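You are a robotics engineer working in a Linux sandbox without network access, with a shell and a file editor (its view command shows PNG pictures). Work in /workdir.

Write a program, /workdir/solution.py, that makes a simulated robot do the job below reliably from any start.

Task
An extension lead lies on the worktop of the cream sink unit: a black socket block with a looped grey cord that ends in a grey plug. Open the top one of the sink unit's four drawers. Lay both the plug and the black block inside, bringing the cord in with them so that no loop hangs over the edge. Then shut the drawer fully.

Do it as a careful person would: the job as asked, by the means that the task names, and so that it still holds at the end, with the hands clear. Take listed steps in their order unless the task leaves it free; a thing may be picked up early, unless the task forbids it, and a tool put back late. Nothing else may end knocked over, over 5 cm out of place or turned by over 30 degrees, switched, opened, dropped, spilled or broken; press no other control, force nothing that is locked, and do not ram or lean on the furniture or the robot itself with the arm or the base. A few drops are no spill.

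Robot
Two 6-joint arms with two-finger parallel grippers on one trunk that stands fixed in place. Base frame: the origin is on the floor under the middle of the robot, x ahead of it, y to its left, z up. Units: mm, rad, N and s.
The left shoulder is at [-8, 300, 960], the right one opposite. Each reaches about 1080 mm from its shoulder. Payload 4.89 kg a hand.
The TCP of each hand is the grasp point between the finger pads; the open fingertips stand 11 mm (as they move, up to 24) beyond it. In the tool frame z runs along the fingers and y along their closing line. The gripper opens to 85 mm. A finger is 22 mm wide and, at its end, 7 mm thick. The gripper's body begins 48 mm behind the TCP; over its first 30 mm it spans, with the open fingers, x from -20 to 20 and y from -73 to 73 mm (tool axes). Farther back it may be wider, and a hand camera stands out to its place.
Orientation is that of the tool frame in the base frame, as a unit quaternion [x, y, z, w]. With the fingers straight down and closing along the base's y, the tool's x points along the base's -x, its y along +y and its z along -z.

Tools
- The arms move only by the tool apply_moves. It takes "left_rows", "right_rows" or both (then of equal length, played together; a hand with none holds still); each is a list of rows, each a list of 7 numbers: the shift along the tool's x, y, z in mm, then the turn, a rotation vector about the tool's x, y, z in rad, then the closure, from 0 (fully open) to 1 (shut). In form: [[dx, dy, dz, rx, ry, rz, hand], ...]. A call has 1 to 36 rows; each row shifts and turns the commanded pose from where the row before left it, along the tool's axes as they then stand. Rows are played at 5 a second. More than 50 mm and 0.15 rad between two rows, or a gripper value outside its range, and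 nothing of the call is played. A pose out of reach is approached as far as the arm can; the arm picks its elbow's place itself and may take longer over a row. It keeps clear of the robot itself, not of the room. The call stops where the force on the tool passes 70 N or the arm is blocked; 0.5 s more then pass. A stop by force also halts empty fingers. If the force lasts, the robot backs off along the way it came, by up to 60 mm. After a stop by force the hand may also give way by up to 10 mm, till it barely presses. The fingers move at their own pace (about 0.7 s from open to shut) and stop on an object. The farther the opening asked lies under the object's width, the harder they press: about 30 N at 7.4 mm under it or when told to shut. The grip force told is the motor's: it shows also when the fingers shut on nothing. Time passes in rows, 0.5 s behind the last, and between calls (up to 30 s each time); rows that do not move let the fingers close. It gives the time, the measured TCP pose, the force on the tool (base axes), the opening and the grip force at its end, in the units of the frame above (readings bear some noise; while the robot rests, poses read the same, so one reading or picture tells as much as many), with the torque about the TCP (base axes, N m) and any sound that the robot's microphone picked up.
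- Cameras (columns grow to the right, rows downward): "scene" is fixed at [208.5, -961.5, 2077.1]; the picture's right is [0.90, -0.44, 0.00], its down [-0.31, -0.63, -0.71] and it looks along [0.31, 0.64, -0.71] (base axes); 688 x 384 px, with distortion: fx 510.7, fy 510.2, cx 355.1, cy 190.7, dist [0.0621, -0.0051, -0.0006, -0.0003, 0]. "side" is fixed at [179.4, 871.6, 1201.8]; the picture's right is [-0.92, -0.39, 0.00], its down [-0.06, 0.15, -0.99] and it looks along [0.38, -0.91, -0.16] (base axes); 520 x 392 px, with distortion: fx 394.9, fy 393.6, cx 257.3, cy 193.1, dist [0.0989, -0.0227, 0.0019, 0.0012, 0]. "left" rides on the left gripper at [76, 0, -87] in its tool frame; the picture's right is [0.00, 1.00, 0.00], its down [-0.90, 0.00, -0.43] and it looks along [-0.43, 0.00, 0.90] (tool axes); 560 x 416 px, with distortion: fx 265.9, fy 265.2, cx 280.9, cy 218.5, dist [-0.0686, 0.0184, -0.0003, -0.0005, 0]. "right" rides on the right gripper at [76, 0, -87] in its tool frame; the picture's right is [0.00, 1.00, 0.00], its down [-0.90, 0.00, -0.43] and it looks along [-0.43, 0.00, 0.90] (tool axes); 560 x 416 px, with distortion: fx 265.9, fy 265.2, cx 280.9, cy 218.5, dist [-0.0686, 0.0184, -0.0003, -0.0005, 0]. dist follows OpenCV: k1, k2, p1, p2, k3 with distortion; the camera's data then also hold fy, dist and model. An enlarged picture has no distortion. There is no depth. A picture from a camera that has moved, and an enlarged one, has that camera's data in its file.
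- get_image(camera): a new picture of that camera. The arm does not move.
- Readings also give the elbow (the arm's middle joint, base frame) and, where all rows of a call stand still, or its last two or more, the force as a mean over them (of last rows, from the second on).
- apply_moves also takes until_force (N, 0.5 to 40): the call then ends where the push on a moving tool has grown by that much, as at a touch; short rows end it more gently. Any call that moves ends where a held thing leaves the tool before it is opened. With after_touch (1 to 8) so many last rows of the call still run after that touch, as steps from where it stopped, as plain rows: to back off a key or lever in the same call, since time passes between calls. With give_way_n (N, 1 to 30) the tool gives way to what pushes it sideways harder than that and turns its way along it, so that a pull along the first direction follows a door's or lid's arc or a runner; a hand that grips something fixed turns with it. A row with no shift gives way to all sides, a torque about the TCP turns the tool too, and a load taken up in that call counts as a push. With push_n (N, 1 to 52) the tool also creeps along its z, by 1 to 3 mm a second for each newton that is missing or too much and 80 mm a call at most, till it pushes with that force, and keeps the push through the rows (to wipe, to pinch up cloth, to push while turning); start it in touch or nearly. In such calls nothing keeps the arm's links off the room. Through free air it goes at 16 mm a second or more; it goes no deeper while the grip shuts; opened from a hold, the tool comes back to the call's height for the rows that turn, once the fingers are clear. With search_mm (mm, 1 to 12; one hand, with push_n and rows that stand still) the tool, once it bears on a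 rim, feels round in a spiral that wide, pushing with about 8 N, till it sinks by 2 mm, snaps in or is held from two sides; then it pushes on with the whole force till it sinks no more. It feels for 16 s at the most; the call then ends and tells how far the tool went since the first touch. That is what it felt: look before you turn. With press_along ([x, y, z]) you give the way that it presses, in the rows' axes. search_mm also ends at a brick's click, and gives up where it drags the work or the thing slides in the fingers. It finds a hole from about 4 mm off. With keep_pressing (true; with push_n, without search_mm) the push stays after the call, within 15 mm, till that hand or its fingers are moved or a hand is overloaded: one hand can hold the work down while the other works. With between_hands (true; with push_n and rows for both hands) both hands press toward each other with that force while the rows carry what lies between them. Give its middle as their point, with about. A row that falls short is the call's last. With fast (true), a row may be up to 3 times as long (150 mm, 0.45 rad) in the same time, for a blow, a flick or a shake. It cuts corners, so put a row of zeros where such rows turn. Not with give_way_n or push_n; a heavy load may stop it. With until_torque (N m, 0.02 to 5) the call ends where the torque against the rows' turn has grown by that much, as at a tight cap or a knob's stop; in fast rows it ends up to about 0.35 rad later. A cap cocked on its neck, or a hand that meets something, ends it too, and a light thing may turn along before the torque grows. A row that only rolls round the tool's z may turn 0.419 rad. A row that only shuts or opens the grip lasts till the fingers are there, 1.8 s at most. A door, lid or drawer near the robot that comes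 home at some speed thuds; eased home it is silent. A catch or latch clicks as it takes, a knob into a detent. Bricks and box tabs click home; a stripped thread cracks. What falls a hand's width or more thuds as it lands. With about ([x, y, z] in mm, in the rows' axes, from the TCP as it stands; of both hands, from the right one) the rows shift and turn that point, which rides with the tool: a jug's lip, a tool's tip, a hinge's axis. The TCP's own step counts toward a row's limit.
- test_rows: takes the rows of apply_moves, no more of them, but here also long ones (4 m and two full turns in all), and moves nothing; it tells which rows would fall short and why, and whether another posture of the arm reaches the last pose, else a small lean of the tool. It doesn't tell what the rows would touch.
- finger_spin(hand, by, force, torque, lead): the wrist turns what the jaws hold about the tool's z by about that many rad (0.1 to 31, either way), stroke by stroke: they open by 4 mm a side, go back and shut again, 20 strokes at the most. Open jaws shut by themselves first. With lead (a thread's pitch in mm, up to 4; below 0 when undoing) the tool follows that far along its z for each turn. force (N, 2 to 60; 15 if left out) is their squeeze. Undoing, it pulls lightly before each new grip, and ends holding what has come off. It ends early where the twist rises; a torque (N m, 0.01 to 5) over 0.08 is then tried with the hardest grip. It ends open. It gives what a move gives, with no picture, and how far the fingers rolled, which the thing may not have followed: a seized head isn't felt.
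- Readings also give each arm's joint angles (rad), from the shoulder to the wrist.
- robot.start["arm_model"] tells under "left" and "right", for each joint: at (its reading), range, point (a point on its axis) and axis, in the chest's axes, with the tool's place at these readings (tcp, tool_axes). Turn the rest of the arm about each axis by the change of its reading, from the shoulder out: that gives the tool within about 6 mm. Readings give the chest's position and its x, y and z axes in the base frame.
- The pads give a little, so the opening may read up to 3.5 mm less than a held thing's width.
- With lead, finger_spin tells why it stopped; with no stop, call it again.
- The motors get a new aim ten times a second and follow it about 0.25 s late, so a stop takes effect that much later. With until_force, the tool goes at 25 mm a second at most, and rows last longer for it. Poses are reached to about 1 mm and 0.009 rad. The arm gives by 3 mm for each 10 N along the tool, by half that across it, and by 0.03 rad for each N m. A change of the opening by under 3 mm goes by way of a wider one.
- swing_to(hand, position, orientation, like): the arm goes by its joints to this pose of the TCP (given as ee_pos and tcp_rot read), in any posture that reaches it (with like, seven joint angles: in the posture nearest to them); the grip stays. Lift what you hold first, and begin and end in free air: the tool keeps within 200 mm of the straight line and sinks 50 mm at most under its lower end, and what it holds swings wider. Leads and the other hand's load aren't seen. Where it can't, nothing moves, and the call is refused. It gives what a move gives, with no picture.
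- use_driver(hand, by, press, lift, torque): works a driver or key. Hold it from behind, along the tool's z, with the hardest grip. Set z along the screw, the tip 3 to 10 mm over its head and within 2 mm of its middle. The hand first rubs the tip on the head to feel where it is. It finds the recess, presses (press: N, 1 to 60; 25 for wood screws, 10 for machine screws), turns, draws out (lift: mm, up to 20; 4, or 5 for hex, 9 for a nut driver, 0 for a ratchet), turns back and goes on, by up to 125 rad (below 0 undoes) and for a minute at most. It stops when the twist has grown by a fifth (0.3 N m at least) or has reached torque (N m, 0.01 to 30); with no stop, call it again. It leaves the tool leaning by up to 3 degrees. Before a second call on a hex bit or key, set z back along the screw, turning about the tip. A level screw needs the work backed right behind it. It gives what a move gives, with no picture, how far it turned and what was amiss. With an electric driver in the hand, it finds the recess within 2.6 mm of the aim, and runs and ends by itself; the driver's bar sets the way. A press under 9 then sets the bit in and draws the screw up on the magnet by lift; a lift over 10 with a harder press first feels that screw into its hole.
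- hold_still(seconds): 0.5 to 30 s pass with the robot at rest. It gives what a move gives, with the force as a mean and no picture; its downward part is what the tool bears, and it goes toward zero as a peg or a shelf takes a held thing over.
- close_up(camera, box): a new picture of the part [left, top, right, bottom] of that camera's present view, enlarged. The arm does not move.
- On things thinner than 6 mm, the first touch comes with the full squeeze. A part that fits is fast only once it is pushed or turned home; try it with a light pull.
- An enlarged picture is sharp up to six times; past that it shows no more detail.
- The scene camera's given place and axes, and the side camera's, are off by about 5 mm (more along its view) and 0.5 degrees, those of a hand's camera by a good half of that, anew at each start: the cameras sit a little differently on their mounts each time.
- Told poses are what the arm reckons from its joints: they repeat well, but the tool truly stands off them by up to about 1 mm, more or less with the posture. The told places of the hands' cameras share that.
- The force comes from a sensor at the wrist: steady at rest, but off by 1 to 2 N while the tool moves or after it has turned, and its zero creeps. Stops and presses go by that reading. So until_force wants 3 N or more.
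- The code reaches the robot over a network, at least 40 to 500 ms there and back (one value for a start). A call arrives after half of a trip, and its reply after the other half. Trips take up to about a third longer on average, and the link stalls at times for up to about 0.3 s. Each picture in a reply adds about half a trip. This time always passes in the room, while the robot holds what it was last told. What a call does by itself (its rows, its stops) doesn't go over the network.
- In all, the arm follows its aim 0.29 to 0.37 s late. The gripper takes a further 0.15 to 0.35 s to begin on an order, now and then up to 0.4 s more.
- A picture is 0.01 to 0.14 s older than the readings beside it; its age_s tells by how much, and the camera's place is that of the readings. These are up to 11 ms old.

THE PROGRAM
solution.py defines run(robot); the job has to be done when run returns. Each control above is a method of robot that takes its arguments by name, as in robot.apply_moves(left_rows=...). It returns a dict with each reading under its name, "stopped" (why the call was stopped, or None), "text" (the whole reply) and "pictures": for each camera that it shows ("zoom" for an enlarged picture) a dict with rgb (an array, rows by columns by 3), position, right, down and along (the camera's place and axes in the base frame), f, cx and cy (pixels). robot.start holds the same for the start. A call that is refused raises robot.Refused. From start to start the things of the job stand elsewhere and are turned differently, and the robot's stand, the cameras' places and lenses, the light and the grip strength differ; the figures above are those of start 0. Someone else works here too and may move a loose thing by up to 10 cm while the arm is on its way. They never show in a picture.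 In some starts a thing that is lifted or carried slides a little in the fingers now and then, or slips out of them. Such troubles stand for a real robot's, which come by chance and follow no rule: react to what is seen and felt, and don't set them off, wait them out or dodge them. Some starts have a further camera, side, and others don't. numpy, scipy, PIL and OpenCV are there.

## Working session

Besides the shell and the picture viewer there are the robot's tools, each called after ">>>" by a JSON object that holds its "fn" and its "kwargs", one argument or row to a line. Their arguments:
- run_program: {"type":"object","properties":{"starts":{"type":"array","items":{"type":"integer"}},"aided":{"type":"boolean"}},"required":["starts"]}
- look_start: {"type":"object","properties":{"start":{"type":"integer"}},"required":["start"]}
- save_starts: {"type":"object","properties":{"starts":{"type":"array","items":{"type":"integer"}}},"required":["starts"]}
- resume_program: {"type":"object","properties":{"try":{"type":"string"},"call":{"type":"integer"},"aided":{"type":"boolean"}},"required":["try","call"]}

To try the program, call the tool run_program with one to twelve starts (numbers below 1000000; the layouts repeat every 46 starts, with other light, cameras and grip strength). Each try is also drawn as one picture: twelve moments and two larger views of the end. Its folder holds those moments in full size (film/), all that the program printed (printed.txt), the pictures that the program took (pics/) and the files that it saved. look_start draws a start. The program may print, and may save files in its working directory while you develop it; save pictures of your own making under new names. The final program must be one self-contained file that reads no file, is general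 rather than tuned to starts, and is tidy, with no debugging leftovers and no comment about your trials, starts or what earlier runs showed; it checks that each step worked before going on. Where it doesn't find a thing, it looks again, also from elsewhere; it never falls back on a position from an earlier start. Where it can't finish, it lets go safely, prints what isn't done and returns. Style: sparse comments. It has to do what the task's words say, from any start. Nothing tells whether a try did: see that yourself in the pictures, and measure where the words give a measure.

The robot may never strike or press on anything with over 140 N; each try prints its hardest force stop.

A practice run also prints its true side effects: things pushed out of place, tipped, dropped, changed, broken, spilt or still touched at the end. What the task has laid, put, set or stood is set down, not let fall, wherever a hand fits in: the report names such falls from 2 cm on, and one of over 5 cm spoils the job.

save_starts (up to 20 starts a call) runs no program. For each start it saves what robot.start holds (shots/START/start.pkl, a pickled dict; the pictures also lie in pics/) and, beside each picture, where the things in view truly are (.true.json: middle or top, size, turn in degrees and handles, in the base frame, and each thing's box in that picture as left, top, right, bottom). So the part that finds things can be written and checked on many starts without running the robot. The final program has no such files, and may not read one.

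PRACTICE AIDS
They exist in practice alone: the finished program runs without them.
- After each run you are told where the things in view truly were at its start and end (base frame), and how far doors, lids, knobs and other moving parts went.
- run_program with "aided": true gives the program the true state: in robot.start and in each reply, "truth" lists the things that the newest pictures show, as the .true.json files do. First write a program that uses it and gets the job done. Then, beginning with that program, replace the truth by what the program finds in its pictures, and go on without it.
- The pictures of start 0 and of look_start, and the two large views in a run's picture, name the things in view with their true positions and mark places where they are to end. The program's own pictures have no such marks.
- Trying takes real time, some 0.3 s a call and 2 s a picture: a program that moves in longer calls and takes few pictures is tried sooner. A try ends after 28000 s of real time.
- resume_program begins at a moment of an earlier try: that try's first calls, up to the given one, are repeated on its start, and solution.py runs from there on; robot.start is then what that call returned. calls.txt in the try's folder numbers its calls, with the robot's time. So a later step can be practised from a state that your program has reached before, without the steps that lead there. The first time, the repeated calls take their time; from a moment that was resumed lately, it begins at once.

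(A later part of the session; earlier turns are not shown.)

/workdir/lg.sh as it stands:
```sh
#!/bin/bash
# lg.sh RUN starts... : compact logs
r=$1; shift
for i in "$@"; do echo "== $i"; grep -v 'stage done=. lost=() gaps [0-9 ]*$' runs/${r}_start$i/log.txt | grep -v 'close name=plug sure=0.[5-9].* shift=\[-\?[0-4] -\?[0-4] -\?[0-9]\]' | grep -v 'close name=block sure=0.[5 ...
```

```bash
cd /workdir; ./lg.sh 019 82 46 47 | cut -c1-210
```

```text
== 82
 37 opened travel=461 hand=left twist=[90 -20 0] TRUE out459.5
 49 look level=910 sure=b0.36 p0.79 at=(None [395 139 934]) cord=320 top=953 TRUE [306 633 769] [388 143 926] out459.5
 69 look level=768 sure=b0.36 p0.79 at=(None [395 139 934]) cord=320 top=953 TRUE [306 633 769] [388 143 926] out459.5
 90 look level=910 sure=b0.36 p0.79 at=(None [395 139 934]) cord=608 top=953 TRUE [306 633 769] [388 143 926] out459.5
109 look level=740 sure=b0.87 p0.79 at=([306 632 768] [395 139 934]) cord=616 top=953 TRUE [306 633 769] [388 143 926] top933 out459.5
121 cord name=block width=72 hand=left at=[291 652 789] to=[95 330 959] cost=3.38 
129 take there=True short=(-0.99) want=(72) gaps 74 85 
158 down hand=left z=5.45 gaps 73 85 
158 moved off=[-0 0 5] gaps 73 85 
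175 look level=910 sure=b0.74 p0.69 at=([122 339 941] [451 139 934]) cord=600 top=958 TRUE [122 340 942] [454 146 931] out459.5
175 plan cost=inf moves=None 
194 cord name=plug width=8 hand=left at=[275 328 944] to=[88 259 948] cost=9.27 gaps 32 85 
201 take there=True short=(0.93) want=(8) gaps 6 85 
212 moved off=[0 -0 0] gaps 6 85  SWITCH -6.1
   TEXT heard: thud, thud 
228 look level=910 sure=b0.36 p0.48 at=(None None) cord=8 top=-1000 TRUE [-117 290 23] [-632 432 17] out459.5
248 look level=768 sure=b0.36 p0.48 at=([51 -193 800] None) cord=8 top=800 TRUE [-117 290 23] [-632 432 17] out459.5
266 look level=910 sure=b0.36 p0.48 at=([51 -193 800] None) cord=8 top=800 TRUE [-117 290 23] [-632 432 17] out459.5
285 look level=910 sure=b0.36 p0.48 at=(None None) cord=8 top=-1000 TRUE [-117 290 23] [-632 432 17] out459.5
304 look level=768 sure=b0.36 p0.48 at=(None None) cord=8 top=-1000 TRUE [-117 290 23] [-632 432 17] out459.5
326 look level=910 sure=b0.36 p0.48 at=(None None) cord=8 top=-1000 TRUE [-117 290 23] [-632 432 17] out459.5
344 look level=740 sure=b0.36 p0.48 at=(None None) cord=8 top=-1000 TRUE [-117 290 23] [-632 432 17] out459.5
Not done: the lead is not shut away in the drawer, because the extension lead was not found.
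== 46
 36 opened travel=464 hand=left twist=[90 -20 0] TRUE out462.3
 47 look level=910 sure=b0.60 p0.70 at=([298 248 938] [162 -65 934]) cord=1072 top=979 TRUE [299 248 938] [159 -63 930] top981 out462.3
 47 plan cost=2.78 moves=((left block 2.13 72 24 [-150 107 807]) (right plug 0.00 40 0.00 [-251 -177 791])) 
 61 close name=plug sure=0.59 shift=[-7 -0 0] turn=[0 0 0] 
 73 take there=True short=(0.22 -0.50) want=(72 40) gaps 75 42 
 73 clear shift=[0 0 0] gaps 75 42 
   row 2 (left hand): the held thing left the tool; the commanded pose is now the measured one l([0 0 1] [298 249 989]) r([-0 -0 -2] [155 -66 971])
 75 stage done=1 lost=(left) gaps 6 42 
 90 down hand=right z=-0.10 gaps 85 42 
103 look level=910 sure=b0.66 p0.73 at=([284 239 938] [140 -79 934]) cord=920 top=981 TRUE [286 240 939] [138 -79 930] top981 out462.3
103 plan cost=2.88 moves=((left block 2.20 72 24 [-194 122 808]) (right plug 0.00 40 0.00 [-246 -175 791])) 
126 take there=True short=(0.28 -0.50) want=(72 40) gaps 75 42  SWITCH 9.4
126 clear shift=[-84 71 0] gaps 75 42  SWITCH 9.4
131 stage done=0 lost=() gaps 75 42  SWITCH 9.4
136 stage done=1 lost=() gaps 75 42  SWITCH 9.4
139 stage done=2 lost=() gaps 75 42  SWITCH 9.4
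140 stage done=3 lost=() gaps 75 42  SWITCH 9.4
144 down hand=left z=0.72 gaps 75 42  SWITCH 9.4
148 down hand=right z=-0.20 gaps 75 42  SWITCH 9.4
165 look level=768 sure=b0.61 p0.68 at=([-194 119 796] [-260 -210 792]) cord=1080 top=838 TRUE [-193 120 796] [-261 -216 788] top837 out462.3
   SHORT 180 left (8.44 0.01) [215 -140 805] ["left hand out of reach, approached as far as the arm can: row 1 (row 1: the arm would meet the robot's body; short by 9.0 mm and 0.0 rad)", "le
   row 3 (left hand): forcei l([4 -0 -0] [-448 3 813])
184 shut travel=448 force=(3.80 -0.20 -0.20) gaps 12 85 TRUE out444.7
212 opened travel=463 hand=left twist=[90 -20 0] TRUE out462.4
223 look level=768 sure=b0.61 p0.69 at=([-194 119 796] [-260 -209 792]) cord=1088 top=837 TRUE [-193 119 796] [-261 -216 788] top837 out462.4
   SHORT 239 left (8.74 0.00) [216 -140 805] ["left hand out of reach, approached as far as the arm can: row 1 (row 1: the arm would meet the robot's body; short by 9.0 mm and 0.0 rad)", "le
   row 3 (left hand): forcei l([2 -1 0] [-445 3 812])
243 shut travel=445 force=(2.20 -0.60 0.30) gaps 12 85 TRUE out442.2
271 opened travel=463 hand=left twist=[90 -20 0] TRUE out463.3
282 look level=768 sure=b0.63 p0.68 at=([-194 119 796] [-261 -209 792]) cord=1112 top=841 TRUE [-193 119 796] [-263 -216 788] top840 out463.3
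   SHORT 300 left (8.69 0.01) [215 -140 805] ["left hand out of reach, approached as far as the arm can: row 1 (row 1: the arm would meet the robot's body; short by 9.0 mm and 0.0 rad)", "le
   row 3 (left hand): forcei l([3 -1 -0] [-447 3 812])
304 shut travel=447 force=(3.00 -0.70 -0.30) gaps 12 85 TRUE out443.2
Not done: the lead is not shut away in the drawer, because the drawer jams before it is shut.
== 47
 32 opened travel=463 hand=left twist=[90 -20 0] TRUE out461.7
 40 look level=910 sure=b0.72 p0.92 at=([142 315 940] [121 -73 938]) cord=1064 top=942 TRUE [141 315 941] [115 -70 930] top948 out461.7
 40 plan cost=2.74 moves=((left block 0.94 72 8.57 [-219 141 791]) (right plug 0.00 40 0.00 [-260 -160 795])) 
 68 take there=True short=(-0.65 -0.27) want=(72 40) gaps 72 46 
 68 clear shift=[0 0 0] gaps 72 46 
 81 down hand=left z=1.81 gaps 72 46 
 85 down hand=right z=-0.23 gaps 72 46 
 99 look level=768 sure=b0.66 p0.85 at=([-210 135 799] [-199 -232 797]) cord=1072 top=816 TRUE [-209 136 800] [-200 -232 788] top809 out461.7
   SHORT 117 left (9.23 0.01) [216 -140 805] ["left hand out of reach, approached as far as the arm can: row 1 (row 1: the arm would meet the robot's body; short by 9.0 mm and 0.0 rad)", "le
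   row 3 (left hand): forcei l([3 -3 -0] [-447 2 813])
120 shut travel=447 force=(3.10 -2.70 -0.30) gaps 12 85 TRUE out443.3
148 opened travel=463 hand=left twist=[90 -20 0] TRUE out462.5
158 look level=768 sure=b0.67 p0.86 at=([-210 135 800] [-200 -232 798]) cord=1088 top=815 TRUE [-210 136 801] [-201 -232 788] top809 out462.5
   SHORT 174 left (9.14 0.01) [216 -140 805] ["left hand out of reach, approached as far as the arm can: row 1 (row 1: the arm would meet the robot's body; short by 9.0 mm and 0.0 rad)", "le
   row 3 (left hand): forcei l([2 1 -0] [-445 3 813])
178 shut travel=445 force=(2.30 1.00 -0.30) gaps 12 85 TRUE out440.7
206 opened travel=463 hand=left twist=[90 -20 0] TRUE out461.6
215 look level=768 sure=b0.63 p0.84 at=([-209 135 800] [-199 -232 798]) cord=1056 top=815 TRUE [-208 136 801] [-200 -232 788] top809 out461.6
   SHORT 231 left (7.92 0.00) [216 -140 805] ["left hand out of reach, approached as far as the arm can: row 1 (row 1: the arm would meet the robot's body; short by 9.0 mm and 0.0 rad)", "le
   row 3 (left hand): forcei l([3 0 0] [-444 3 812])
234 shut travel=444 force=(3.40 0.30 0.20) gaps 12 85 TRUE out440.7
Not done: the lead is not shut away in the drawer, because the drawer jams before it is shut.
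```

```bash
cd /workdir && wc -l dev/*.py solution.py | tail -70 | grep -E "a_head|b_pic|c_block|d_cord|e_plug|f_body|f2_plan|f3_scene|g_job|z_dbg|solution" ; cat dev/build.sh; cat dev/a_head.py dev/f_body.py
```

```text
    96 dev/a_head.py
   274 dev/b_pic.py
   120 dev/c_block.py
   151 dev/d_cord.py
    75 dev/e_plug.py
   144 dev/f2_plan.py
   358 dev/f3_scene.py
   182 dev/f_body.py
   398 dev/g_job.py
   288 dev/old2_f3_scene.py
   359 dev/old2_g_job.py
   103 dev/old_c_block.py
   148 dev/old_d_cord.py
    52 dev/old_e_plug.py
   120 dev/old_f2_plan.py
   334 dev/old_g_job.py
    73 dev/z_dbg.py
  1871 solution.py
#!/bin/sh
cd /workdir/dev; cat a_head.py b_pic.py c_block.py d_cord.py e_plug.py f_body.py f2_plan.py f3_scene.py g_job.py z_dbg.py > ../solution.py; python3 -m py_compile ../solution.py
"""Puts the extension lead into the top drawer of the sink unit and shuts the drawer.

Lengths are in mm. The unit's frame has its origin on the floor under the top handle's
middle, with u into the unit, v to the left and z up.
"""
from collections import namedtuple
from itertools import product

import cv2
import numpy as np
from scipy import ndimage
from scipy.optimize import least_squares
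from scipy.spatial import cKDTree
from scipy.spatial.transform import Rotation

HANDS = ("left", "right")
UP = np.array([0.0, 0.0, 1.0])

TOP_Z, TOP_FRONT, TOP_BACK, TOP_END = 910.0, -3.0, 617.0, -321.0
SINK_U, SINK_V = (89.0, 599.0), (457.5, 999.0)
BASIN_U, BASIN_V, BASIN_Z = (139.0, 499.0), (507.0, 949.0), 740.0
TAP = [(345.0, 710.0, 1090.0), (575.0, 746.0, 1265.0)]
HANDLE_Z, FLOOR_Z, RIM_Z, PANEL_Z, ROOF_Z = 805.0, 768.0, 846.0, 877.0, 880.0
PANEL_U, INNER_U, INNER_V, FULL_TRAVEL = (40.0, 58.0), (70.0, 554.0), 257.0, 475.0
FRONT_TOUCH = 10.7
PLATFORM_X, PLATFORM_Z = 168.0, 797.0


def unit(v):
    v = np.asarray(v, float)
    return v / max(np.linalg.norm(v), 1e-9)


def turn(axis, degrees):
    return Rotation.from_rotvec(unit(axis) * np.radians(degrees)).as_matrix()


def frame(z, y):
    z = unit(z)
    y = unit(y - z * np.dot(y, z))
    return np.column_stack([np.cross(y, z), y, z])


def heading(degrees):
    return turn(UP, degrees)[:, 0]


def azimuth(way):
    return np.degrees(np.arctan2(way[1], way[0]))


def wrapped(degrees):
    return (degrees + 180) % 360 - 180


def within(points, *ranges):
    return np.all([(points[..., k] > low) & (points[..., k] < high) for k, (low, high) in enumerate(ranges)], 0)


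class Pose:
    def __init__(self, place, axes):
        self.place, self.axes = np.array(place, float), axes

    def to_base(self, points):
        return self.place + np.asarray(points, float) @ self.axes.T

    def from_base(self, points):
        return (np.asarray(points, float) - self.place) @ self.axes

    def shifted(self, by):
        return Pose(self.place + by, self.axes)

    def backed(self, length):
        return self.shifted(-length * self.axes[:, 2])

    def turned(self, axis, degrees, about=None):
        about, rotation = self.place if about is None else about, turn(axis, degrees)
        return Pose(about + rotation @ (self.place - about), rotation @ self.axes)

    def turn_to(self, other):
        return Rotation.from_matrix(other.axes @ self.axes.T).as_rotvec()

    def toward(self, other, share):
        return Pose(self.place + share * (other.place - self.place),
                    Rotation.from_rotvec(share * self.turn_to(other)).as_matrix() @ self.axes)


def sample(image, px):
    px = np.asarray(px, np.float32)
    flat = px.reshape(-1, 2)
    pad = -len(flat) % 1024
    flat = np.vstack([flat, np.zeros((pad, 2), np.float32)]).reshape(-1, 1024, 2)
    out = cv2.remap(image, flat, None, cv2.INTER_LINEAR, borderMode=cv2.BORDER_REPLICATE)
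    out = out.reshape((-1,) + image.shape[2:])[:px.size // 2]
    return out.reshape(px.shape[:-1] + image.shape[2:])



# ---------------------------------------------------------------- the arms

DOWN = frame(-UP, np.array([0.0, 1.0, 0.0]))
MIRROR = {"left": np.array([1.0, -1.0, 1.0]), "right": np.ones(3)}
SHOULDER, UPPER_ARM, FOREARM = np.array([60.0, -420.0, 960.0]), 425.0, 392.0
HOME, ASIDE = np.array([400.0, -280.0, 1250.0]), np.array([400.0, -500.0, 1300.0])
OTHER = dict(zip(HANDS, HANDS[::-1]))


def posture(hand, pose, stretch=800.0):
    """The wrist's roll and the arm's corners from the wrist to the shoulder, or None for a pose out of reach."""
    mirror = MIRROR[hand]
    x, z = pose.axes[:, 0] * mirror, pose.axes[:, 2] * mirror
    wrist = pose.place * mirror - 242 * z - SHOULDER
    radius = np.hypot(wrist[0], wrist[1])
    if radius < 210:
        return None
    out = heading(azimuth(wrist) - np.degrees(np.arcsin(134 / radius)))
    side = np.array([-out[1], out[0], 0.0])
    if abs(z @ side) > 0.96:
        return None
    link = unit(np.cross(z, side))
    bend = wrist - 100 * link
    roll = np.degrees(np.arctan2(np.cross(x, link) @ z, -link @ x))
    span = np.hypot(bend @ out, bend[2])
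    if not 230 < span < stretch or abs(roll) > 170:
        return None
    rise = np.arctan2(bend[2], bend @ out) + np.arccos(min((UPPER_ARM ** 2 - FOREARM ** 2 + span ** 2) / (2 * UPPER_ARM * span), 1))
    elbow = UPPER_ARM * (np.cos(rise) * out + np.sin(rise) * UP)
    corners = [wrist, bend, bend - 134 * side, elbow, elbow + 138 * side, 138 * side]
    return roll, (np.array(corners) + SHOULDER) * mirror


def in_reach(hand, pose):
    """The pose, drawn toward the hand's home as far as the arm needs."""
    nearer = (pose.shifted(share * (HOME * MIRROR[hand] - pose.place)) for share in np.linspace(0, 1, 51))
    return next((option for option in nearer if posture(hand, option)), pose)


def lean_needed(hand, place):
    """By how many degrees the fingers must lean to reach a place with room to spare."""
    across = np.cross(UP, place - SHOULDER * MIRROR[hand])
    return next((lean for lean in range(0, 50, 6)
                 if posture(hand, Pose(place, turn(across, -lean) @ frame(-UP, across)), 770)), 200)


def tip_of(gap):
    return 24 - 13 * (gap / 85) ** 2


def hand_spheres(gap):
    """Middles in the tool frame and radii of spheres that cover a hand; the first ten are the fingers."""
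    half, tip = gap / 2, tip_of(gap)
    rows = [row for s in (1, -1) for row in (
        (-6.5, s * (half + 3.5), tip - 5, 5), (6.5, s * (half + 3.5), tip - 5, 5), (0, s * (half + 3.5), tip - 16, 9),
        (0, s * (half + 7), tip - 32, 12), (0, s * (half + 14), tip - 48, 15))]
    rows += [(0, s * (34 + half / 2), -63, 19) for s in (1, -1)]
    rows += [(0, 0, -78, 28), (0, 0, -115, 42), (0, 0, -160, 44), (0, 0, -205, 44),
             (82, 0, -99, 20), (55, 0, -120, 18), (-50, 0, -110, 22)]
    rows = np.array(rows, float)
    return rows[:, :3], rows[:, 3]


def arm_spheres(hand, pose, gap, along=(0, 1, 1.5, 2), thickness=(62, 70, 77, 77)):
    """Spheres that cover a hand, and its arm at these places counted in corners from the wrist."""
    arm = posture(hand, pose)
    if not arm:
        return None
    middles, radii = hand_spheres(gap)
    links = np.column_stack([np.interp(along, range(6), own) for own in arm[1].T])
    return np.vstack([pose.to_base(middles), links]), np.r_[radii, thickness]


def hands_apart(poses):
    """The gap between the two arms at these poses; below zero if one is out of reach."""
    if len(poses) < 2:
        return min(parking(hand, [pose])[0] for hand, pose in poses.items())
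    along = np.r_[0:2:0.5, 2:5.01:0.125]
    one, other = (arm_spheres(hand, poses[hand], 70, along, np.interp(along, (2, 5), (55, 70))) for hand in HANDS)
    if not one or not other:
        return -1.0
    return (np.linalg.norm(one[0][:, None] - other[0], axis=2) - one[1][:, None] - other[1]).min()


def parking(hand, poses):
    """The gap to the other arm while this hand goes through these poses, and where the other hand waits for it."""
    places = [Pose(place * MIRROR[OTHER[hand]], DOWN) for place in (HOME, ASIDE)]
    return max(((min(hands_apart({hand: pose, OTHER[hand]: place}) for pose in poses), place) for place in places),
               key=lambda option: min(option[0], 100))


def closure_for(gap):
    return float(np.clip(1 - gap / 85, 0, 1))


class Body:
    def __init__(self, robot):
        self.robot, self.now = robot, dict(robot.start)
        self.closure = {hand: closure_for(self.gap(hand)) for hand in HANDS}
        self.slack = {hand: np.zeros(6) for hand in HANDS}

    def pose(self, hand):
        return Pose(self.now[hand + "_ee_pos"], Rotation.from_quat(self.now[hand + "_tcp_rot"]).as_matrix())

    def gap(self, hand):
        return float(self.now[hand + "_finger_gap"])

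    def play(self, rows, **options):
        for first in range(0, max(map(len, rows.values())), 36):
            reply = self.robot.apply_moves(**{hand + "_rows": own[first:first + 36] for hand, own in rows.items()},
                                           **options)
            self.now.update(reply)
            if reply["stopped"]:
                return False
        return True

    def follow(self, ways, step=40.0, **options):
        """Takes hands along equally many poses, in step with each other; tells whether they got to the end."""
        rows, last = {hand: [] for hand in ways}, {hand: self.pose(hand) for hand in ways}
        for poses in zip(*ways.values()):
            goals = dict(zip(ways, poses))
            count = int(max(max(np.linalg.norm(goal.place - last[hand].place) / step,
                                np.linalg.norm(last[hand].turn_to(goal)) / min(0.13, step / 200))
                            for hand, goal in goals.items())) + 1
            for hand, goal in goals.items():
                start = last[hand]
                for k in range(1, count + 1):
                    pose, before = start.toward(goal, k / count), last[hand]
                    rows[hand].append([*map(float, before.from_base(pose.place)),
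                                       *map(float, before.turn_to(pose) @ before.axes), self.closure[hand]])
                    last[hand] = pose
        return self.play(rows, **options) and all(np.linalg.norm(self.pose(hand).place - last[hand].place) < 12 for hand in ways)

    def go(self, hand, *poses, **options):
        return self.follow({hand: poses}, **options)

    def way_to(self, hand, goal):
        """Poses in reach that lead to a goal, turning the way round that the wrist allows."""
        start = self.pose(hand)
        middle = start.toward(goal, 0.5)
        ends = posture(hand, start, 900), posture(hand, goal, 900)
        if all(ends):
            roll = (ends[0][0] + ends[1][0]) / 2
            options = [(posture(hand, pose, 900), pose) for pose in (middle, middle.turned(middle.axes[:, 2], 180))]
            middle = min(options, key=lambda option: abs(option[0][0] - roll) if option[0] else 150)[1]
        return [in_reach(hand, pose) for pose in (start.toward(middle, 0.5), middle, middle.toward(goal, 0.5))] + [goal]

    def travel(self, goals, **options):
        return self.follow({hand: self.way_to(hand, goal) for hand, goal in goals.items()}, **options)

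    def go_home(self):
        self.closure = {hand: 0.0 for hand in HANDS}
        self.travel({hand: Pose(HOME * MIRROR[hand], DOWN) for hand in HANDS})

    def make_room(self, hand, poses):
        """Parks the other hand out of the way of this one's poses."""
        self.closure[OTHER[hand]] = 0.0
        self.travel({OTHER[hand]: parking(hand, poses)[1]})

    def grip(self, gaps):
        self.closure.update({hand: closure_for(gap) for hand, gap in gaps.items()})
        self.play({hand: [[0.0] * 6 + [self.closure[hand]]] * 2 for hand in gaps})

    def picture(self, hand):
        picture = Picture(self.robot.get_image(camera=hand)["pictures"][hand], hand, self.slack[hand])
        middles, radii = hand_spheres(self.gap(OTHER[hand]))
        picture.leave_out(self.pose(OTHER[hand]).to_base(middles), radii)
        return picture


def view_pose(hand, eye, target, ahead):
    """A pose in reach, with the camera near eye, that has target in the clear part of the picture."""
    home = HOME * MIRROR[hand] + 80 * UP
    for share in np.linspace(0, 1, 26):
        place = eye + share * (home - eye)
        axes = frame(target - place, np.cross(UP, ahead)) @ turn((0, 1, 0), 12)
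        pose = Pose(place - axes @ CAMERA_AT, axes)
        if posture(hand, pose, 785):
            break
    return pose
```

```bash
cd /workdir && cat dev/g_job.py
```

```text
# ---------------------------------------------------------------- the job

class Trouble(Exception):
    pass


# Camera places and targets (u, v, z) for the left and the right hand.
TOP_VIEWS = [(((-90, 440, 1370), (220, 280, 910)), ((-90, 30, 1370), (220, 30, 910))),
             (((-20, 150, 1370), (260, 170, 910)), ((-20, -250, 1340), (220, -120, 910))),
             (((170, 300, 1330), (290, 200, 910)), ((170, -90, 1330), (290, -30, 910)))]
WIDE_VIEWS = [(((60, 620, 1380), (300, 480, 910)), ((-60, -420, 1300), (200, -260, 910))),
              (((200, 460, 1380), (320, 480, 910)), ((200, -330, 1300), (300, -240, 910))),
              (((-40, 300, 1250), (280, 330, 910)), ((-40, -110, 1250), (280, -110, 910)))]
BASIN_VIEWS = [(((230, 480, 1230), (320, 680, 760)),), (((170, 620, 1250), (320, 680, 760)),),
               (((130, 790, 1250), (320, 680, 760)),), (((220, 590, 1150), (310, 660, 760)),)]


def drawer_views(front):
    middle = front / 2
    return [(((20, 330, 1200), (middle, 110, 800)), ((20, -90, 1230), (middle, -60, 800))),
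            (((middle - 40, 120, 1230), (middle - 10, 80, 800)), ((middle - 40, -300, 1200), (middle - 10, -100, 800))),
            (((front - 40, 240, 1170), (middle + 60, 90, 800)), ((front - 40, -140, 1170), (middle + 60, -60, 800)))]


class Job:
    def __init__(self, robot):
        self.body = Body(robot)
        self.unit = self.scene = self.handle_grip = None
        self.uncalibrated = []
        self.shunned, self.laid, self.regrips = NOWHERE, False, 0

    # ------------------------------------------------------------ looking

    def calibrate(self, pictures):
        self.unit, self.body.slack, share = fit_unit(pictures, self.unit, self.body.slack)
        return share

    def find_unit(self):
        self.body.closure = {hand: 0.0 for hand in HANDS}
        for x, yaw, lean in ((520, 0, 8), (480, 25, 20), (480, -25, 20)):
            axes = turn(UP, yaw) @ turn((0, 1, 0), -lean) @ DOWN
            self.body.travel({hand: Pose(np.array([x, -230, 1330]) * MIRROR[hand], axes) for hand in HANDS})
            self.uncalibrated += [self.body.picture(hand) for hand in HANDS]
            self.unit = search_unit(self.uncalibrated)
            if self.calibrate(self.uncalibrated) > 0.75:
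                return
        raise Trouble("the sink unit was not found")

    def pictures_from(self, stops):
        pictures = []
        for poses in stops:
            self.body.closure.update({hand: 0.0 for hand in poses})
            self.body.travel(poses)
            pictures += [self.body.picture(hand) for hand in poses]
        if self.uncalibrated:
            self.calibrate(self.uncalibrated + pictures)
            self.uncalibrated = []
        for picture in pictures:
            picture.correct(self.body.slack[picture.hand])
            picture.balance(self.unit)
        return pictures

    def look(self, aside=0.0):
        """Looks for the lead, in more and more places until both ends are found; tells whether they were."""
        rounds = [(TOP_VIEWS, TOP_Z), (drawer_views(self.unit.front), FLOOR_Z)][::-1 if self.laid else 1]
        scene = None
        for views, level in rounds + [(WIDE_VIEWS, TOP_Z), (BASIN_VIEWS, BASIN_Z)]:
            if level == BASIN_Z and scene.ends["block"]:
                break
            pictures = self.pictures_from(
                {hand: view_pose(hand, *self.unit.to_base(np.add(view, (-aside, aside, 0))), self.unit.u)
                 for hand, view in zip(HANDS, pair)} for pair in views)
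            scene = self.scene = scene or Scene(self.unit, self.scene.others if self.scene else cKDTree(NOWHERE), self.shunned)
            scene.read(pictures, level)
            note("look", self, level=level, sure=scene.sure, at=[self.unit.from_base(t.place) if t else None for t in scene.ends.values()], cord=len(scene.cord) * 8, top=scene.cord[:, 2].max(), _pics=[p.n for p in pictures])
            if all(scene.ends.values()) and (level == TOP_Z or scene.cord[:, 2].max() < TOP_Z):
                break
        return all(scene.ends.values())

    # ------------------------------------------------------------ the drawer

    def handle_pose(self, travel, twist):
        lean = np.interp(travel, (40, 150, 300), (70, 40, 32))
        return Pose(self.unit.to_base((-travel, 0, HANDLE_Z)), self.unit.axes @ turn((0, 1, 0), -lean) @ DOWN @ twist)

    def handle_way(self, travel, twist):
        """The poses by which a hand comes down to the handle."""
        grasp = self.handle_pose(travel, twist)
        return [grasp.backed(55).shifted(110 * UP), grasp.backed(55), grasp.backed(35), grasp]

    def handle_ease(self, hand, pose, travel):
        """How far an arm at the handle keeps from its limits, the furniture and the other arm."""
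        if not posture(hand, pose):
            return -1.0
        points, radii = arm_spheres(hand, pose, 38)
        span = np.linalg.norm(points[-1] - SHOULDER * MIRROR[hand])
        return min(10 * (Unit(*self.unit.pose, travel).gap_to(points) - radii)[10:].min(), span - 230, 800 - span,
                   hands_apart({hand: pose, OTHER[hand]: Pose(HOME * MIRROR[OTHER[hand]], DOWN)}) - 25)

    def choose_handle_grip(self):
        """Picks the hand and its twist that can draw the drawer out farthest; gives that travel."""
        travels = np.arange(FULL_TRAVEL - 12, -25, -25).clip(0)[::-1]
        corners = [self.unit.to_base([(-out - 20, 0, 0), (PANEL_U[0] - out, 298, 0), (PANEL_U[0] - out, -298, 0)]) for out in travels]
        travels, best = travels[np.min(corners, 1)[:, 0] > PLATFORM_X + 24], (0.0, 0.0, None)
        for hand, roll, slant in product(HANDS, (90, -90), (0, 20, -20, 40, -40)):
            twist, least = turn(UP, roll) @ turn((0, 1, 0), slant), 30.0
            for travel in travels:
                eases = [self.handle_ease(hand, pose, travel) for pose in self.handle_way(travel, twist)]
                least = min(least, min(eases) if travel == 0 else eases[-1])
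                if least > 0 and min(eases) > 0:
                    best = max(best, (travel + min(least, *eases) - abs(slant) / 2, travel, (hand, twist)),
                               key=lambda option: option[0])
        if best[1] < 200:
            raise Trouble("the drawer is out of reach")
        self.handle_grip = best[2]
        return best[1]

    def take_handle(self):
        """Grips the handle, feeling for it a little nearer and farther if the fingers come up empty."""
        body, (hand, twist) = self.body, self.handle_grip
        body.go_home()
        body.closure[hand] = closure_for(38)
        body.travel({hand: self.handle_way(self.unit.travel, twist)[0]})
        for off in (0, -14, 14):
            *way, grasp = self.handle_way(max(self.unit.travel + off, 0), twist)[1:]
            body.go(hand, *way)
            body.go(hand, grasp, until_force=10)
            body.grip({hand: 0})
            if 7 < body.gap(hand) < 17:
                return
            body.grip({hand: 38})
        self.leave_handle()
        raise Trouble("the drawer's handle could not be gripped")

    def slide(self, goal, **options):
        (hand, twist), start = self.handle_grip, self.unit.travel
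        stops = np.linspace(start, goal, int(abs(goal - start) / 25) + 2)[1:]
        free = self.body.go(hand, *(self.handle_pose(stop, twist) for stop in stops), **options)
        self.unit.travel = -self.unit.from_base(self.body.pose(hand).place)[0]
        return free and self.body.gap(hand) > 7

    def leave_handle(self):
        hand = self.handle_grip[0]
        self.body.grip({hand: 38})
        clear = self.body.pose(hand).backed(55)
        self.body.go(hand, clear, clear.shifted(110 * UP))
        self.body.go_home()

    def open_drawer(self):
        goal = self.choose_handle_grip()
        for _ in range(3):
            self.take_handle()
            done = self.slide(goal, step=27)
            self.leave_handle()
            note("opened", self, travel=self.unit.travel, hand=self.handle_grip[0], twist=np.degrees(Rotation.from_matrix(self.handle_grip[1]).as_euler("ZYX")))
            if done:
                return
        if self.unit.travel < 200:
            raise Trouble("the drawer did not open")

    def shut_drawer(self):
        """Eases the drawer home and feels where its front ends up; tells whether it is shut."""
        body, (hand, twist) = self.body, self.handle_grip
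        self.take_handle()
        if self.slide(12, step=26, until_force=22):
            body.grip({hand: 22})
            body.go(hand, self.handle_pose(-FRONT_TOUCH - 8, twist), step=3, until_force=14)
            self.unit.travel = FRONT_TOUCH - self.unit.from_base(body.pose(hand).place)[0]
        note("shut", self, travel=self.unit.travel, force=body.now[hand + "_contact_force"])
        self.leave_handle()
        return self.unit.travel < 4.5

    # ------------------------------------------------------------ taking and letting go

    def over(self, hand, pose):
        inward = unit((SHOULDER * MIRROR[hand] - pose.place) * [1, 1, 0])
        pose = pose.backed(HOVER)
        return in_reach(hand, pose.shifted(60 * inward + UP * max(130, 1130 - pose.place[2])))

    def holds(self, hand, grasp):
        return self.body.gap(hand) > 0.4 * grasp.width

    def shun(self, grasp):
        self.shunned = np.vstack([self.shunned, grasp.pose.to_base((0, 0, 15))])

    def withdraw(self, gaps):
        """Opens hands to these gaps and lifts them clear."""
        self.body.grip(gaps)
        ways = {hand: self.scene.way_out(hand, self.body.pose(hand), gap) for hand, gap in gaps.items()}
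        self.body.follow({hand: [pose, in_reach(hand, pose.shifted(UP * max(1130 - pose.place[2], 0)))]
                          for hand, pose in ways.items()}, step=25)

    def take(self, grasps):
        """Closes hands that hover over their grasps; withdraws them all unless each holds what it should."""
        body = self.body
        body.closure.update({hand: closure_for(grasp.gap) for hand, grasp in grasps.items()})
        there = body.follow({hand: [grasp.pose.backed(HOVER - 15), grasp.pose.backed(55)] for hand, grasp in grasps.items()}, step=25)
        for hand, grasp in grasps.items() if there else ():
            body.go(hand, grasp.pose.backed(-grasp.deeper), step=5, until_force=5)
            there = there and within(grasp.pose.from_base(body.pose(hand).place), (-7, 7), (-7, 7), (-7, 20))
        if there:
            body.grip({hand: 0 for hand in grasps})
        note("take", self, there=there, short=[g.pose.from_base(body.pose(h).place)[2] for h, g in grasps.items()], want=[g.width for g in grasps.values()])
        missed = [grasp for hand, grasp in grasps.items()
                  if not (self.holds(hand, grasp) and abs(body.gap(hand) - grasp.width) < (6 if grasp.on_cord else 14))]
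        for grasp in missed:
            if grasp.on_cord:
                self.shun(grasp)
        if missed or not there:
            self.withdraw({hand: grasp.gap for hand, grasp in grasps.items()})
        return there and not missed

    def lower(self, hand, name, pose):
        """Lowers an end to about this pose until it rests; a block that lies on its switch is not pressed down."""
        beyond = -1 if name == "block" and self.scene.ends["block"].axes[2, 2] < -0.85 else 14
        for force in (3, 6, 10):
            if self.body.go(hand, pose.shifted(10 * UP), step=5, until_force=force):
                self.body.go(hand, pose.shifted(-beyond * UP), step=1.6, until_force=3)
            if self.body.pose(hand).place[2] < pose.place[2] + 3 * force + 3:
                break
        note("down", self, hand=hand, z=self.body.pose(hand).place[2] - pose.place[2])

    # ------------------------------------------------------------ the plug and the block

    def close_look(self, moves):
        """Brings the hands over their grasps and looks again; tells whether the ends are there, and turned as before."""
        scene = self.scene
        for hand, move in moves.items() if len(moves) == 1 else ():
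            self.body.make_room(hand, [move.grasp.pose.backed(HOVER), move.grasp.pose, move.down])
        pictures = self.pictures_from([{hand: self.over(hand, move.grasp.pose) for hand, move in moves.items()},
                                       {hand: move.grasp.pose.backed(HOVER) for hand, move in moves.items()}])
        same = True
        for name, grasp, _ in moves.values():
            if grasp.on_cord:
                continue
            old = scene.ends[name]
            u, v, z = self.unit.from_base(old.place)
            if name == "block":
                new, sure = find_block(pictures, self.unit, self.unit.grid((u - 150, u + 150), (v - 150, v + 150), min(z, TOP_Z + 23), 5.0))
                if new and np.linalg.norm(new.place - old.place) < 20:
                    new, sure = max((fit_block(pictures + scene.pictures, self.unit, block, (6, 4, 4)) for block in (old, new)),
                                    key=lambda fit: fit[1])
                alike = new and np.linalg.norm(old.turn_to(new)) < 0.17
            else:
                place, sure = scene.plug_in(pictures, TOP_Z, lambda points: np.linalg.norm(points - old.place, axis=-1) < 150)
                new, alike = Pose(place, old.axes), True
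            note("close", self, name=name, sure=sure, shift=new and new.place - old.place, turn=new and np.degrees(old.turn_to(new)))
            if sure < 0.3 or np.linalg.norm(new.place - old.place) > 25:
                return False, False
            spin = wrapped(azimuth(new.axes[:, 0]) - azimuth(old.axes[:, 0]))
            grasp.pose = grasp.pose.turned(UP, spin, old.place).shifted((new.place - old.place) * [1, 1, name == "block"])
            scene.ends[name], same = new, same and alike
        return True, same

    def slide_clear(self, moves):
        """Draws the held ends along the worktop where the cord might hook something; gives their poses on it."""
        starts, shift = {hand: self.body.pose(hand) for hand in moves}, self.scene.way_clear()
        shares = {hand: np.clip((self.unit.from_base(pose.place)[0] - 70) / 110, 0, 1) for hand, pose in starts.items()}
        slid = {hand: pose.shifted(shares[hand] * shift + 6 * UP) for hand, pose in starts.items()}
        note("clear", self, shift=shift)
        if not shift.any() or hands_apart(slid) < 20 or not all(self.scene.fits(hand, slid[hand], moves[hand].grasp.width) for hand in moves):
            return starts
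        self.body.follow({hand: [pose.shifted(6 * UP), slid[hand]] for hand, pose in starts.items()}, step=10)
        return {hand: self.body.pose(hand).shifted(-6 * UP) for hand in moves}

    def carry(self, moves, cord):
        """Carries the held ends into the drawer, or back where one slips or rolls over the worktop, and sets them down."""
        body, scene = self.body, self.scene
        downs = {hand: move.down for hand, move in moves.items()}
        starts = self.slide_clear(moves)
        stages = [{hand: in_reach(hand, pose.shifted(40 * UP)) for hand, pose in starts.items()},
                  *scene.feed_in(downs, cord), {hand: pose.shifted(30 * UP) for hand, pose in downs.items()}]
        done, held = 0, list(moves)
        while done < len(stages) and held:
            step = 25 if 0 < done < len(stages) - 1 else 12
            free = body.travel({hand: stages[done][hand] for hand in held}, step=step)
            lost = [hand for hand in held if not self.holds(hand, moves[hand].grasp)]
            held = [hand for hand in held if hand not in lost]
            note("stage", self, done=done, lost=lost, pic=done in (0, 1, 2) or bool(lost))
            rolled = done == 0 and self.regrips < 2 and any(
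                moves[hand].name == "block" and abs(body.gap(hand) - moves[hand].grasp.width) > 8 for hand in held)
            over_top = any(self.unit.from_base(body.pose(hand).place)[0] > TOP_FRONT + 20 for hand in lost)
            done += free
            if downs is not starts and (rolled or over_top or not (free or lost)):
                self.regrips += rolled
                stages, downs, done = stages[:max(done, 1)][::-1], starts, 0
            elif not (free or lost):
                break
            if lost:
                self.withdraw({hand: moves[hand].grasp.gap for hand in lost})
                for hand in held:
                    body.make_room(hand, [body.pose(hand), downs[hand]])
        self.laid = self.laid or downs is not starts
        for hand in held:
            self.lower(hand, moves[hand].name, downs[hand])
        if held:
            self.withdraw({hand: moves[hand].grasp.let_go for hand in held})

    def lay_in(self, names):
        """Tries to lay these ends in the drawer; tells whether there was a way to try."""
        plan = self.scene.plan(names)
        for last in (False, True) if plan else ():
            moves, cord = plan
            there, same = self.close_look(moves)
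            if there and (same or last):
                if self.take({hand: move.grasp for hand, move in moves.items()}):
                    self.carry(moves, cord)
                return True
            self.body.travel({hand: self.over(hand, move.grasp.pose) for hand, move in moves.items()})
            plan = there and self.scene.plan(names)
            if not plan:
                return True
        return False

    # ------------------------------------------------------------ moving the cord, or one end by itself

    def move(self, name, hand, grasp, way):
        body, (*way, down) = self.body, way
        body.make_room(hand, [grasp.pose.backed(HOVER), grasp.pose, down])
        body.closure[hand] = closure_for(grasp.gap)
        body.travel({hand: self.over(hand, grasp.pose)})
        body.travel({hand: grasp.pose.backed(HOVER)})
        note("cord", self, name=name, width=grasp.width, hand=hand, at=self.unit.from_base(grasp.pose.place), to=self.unit.from_base(down.place), cost=grasp.cost)
        if not self.take({hand: grasp}):
            return
        if not body.go(hand, *way, step=15, until_force=25):
            self.shun(grasp)
            down = grasp.pose
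            body.go(hand, down.shifted(UP * (body.pose(hand).place[2] - down.place[2])), step=15, until_force=25)
        if grasp.on_cord:
            body.go(hand, down, step=15, until_force=10)
        elif self.holds(hand, grasp):
            self.lower(hand, name, down)
        note("moved", self, pic=True, off=body.pose(hand).place - down.place)
        wide = (gap for gap in (70, 48) if gap > grasp.let_go and self.scene.fits(hand, body.pose(hand), gap, grasp.on_cord))
        self.withdraw({hand: next(wide, grasp.let_go)})

    # ------------------------------------------------------------ the whole

    def bring_in(self, names):
        """Lays these ends in together, or else shifts one to where that can be done, or else lays one in alone."""
        if not any(self.scene.ends.values()):
            raise Trouble("the extension lead was not found")
        if self.lay_in(names):
            return
        pull = self.scene.plan_pull(names)
        if pull:
            self.move(*pull)
        elif len(names) == 1 or not any(self.lay_in([name]) for name in ("plug", "block")):
            raise Trouble("no hand can get at the " + " and the ".join(names))

    def run(self):
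        self.find_unit()
        self.open_drawer()
        flattened = jams = 0
        for _ in range(16):
            if not self.look():
                self.look(aside=40)
            outside = [name for name in self.scene.ends if not self.scene.is_in(name)]
            if outside:
                self.bring_in(outside)
                continue
            ceiling = np.inf if flattened > 2 else RIM_Z if jams else ROOF_Z - 8
            stray = self.scene.stray(ceiling)
            tuck = stray and self.scene.plan_tuck(*stray)
            if tuck:
                flattened += self.scene.beyond_walls(stray[0][stray[1]]).max() <= 0
                self.move("cord", *tuck)
            elif self.shut_drawer():
                return
            elif jams == 2:
                raise Trouble("the drawer jams before it is shut")
            else:
                self.open_drawer()
                flattened, jams, self.shunned = 0, jams + 1, NOWHERE
        raise Trouble("the lead would not stay inside")

    def let_go(self):
        """Sets down whatever a hand still holds and lifts both hands clear."""
        body = self.body
        for hand in HANDS:
            if body.closure[hand] == 1:
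                body.go(hand, body.pose(hand).shifted(-300 * UP), step=5, until_force=4)
                body.grip({hand: body.gap(hand) + 25})
            clear = body.pose(hand).backed(45)
            if clear.place[2] < 1130:
                body.go(hand, clear, in_reach(hand, clear.shifted((1130 - clear.place[2]) * UP)), until_force=20)


def run(robot):
    job = Job(robot)
    try:
        job.run()
    except (Trouble, robot.Refused) as trouble:
        job.let_go()
        print(f"Not done: the lead is not shut away in the drawer, because {trouble}.")
```

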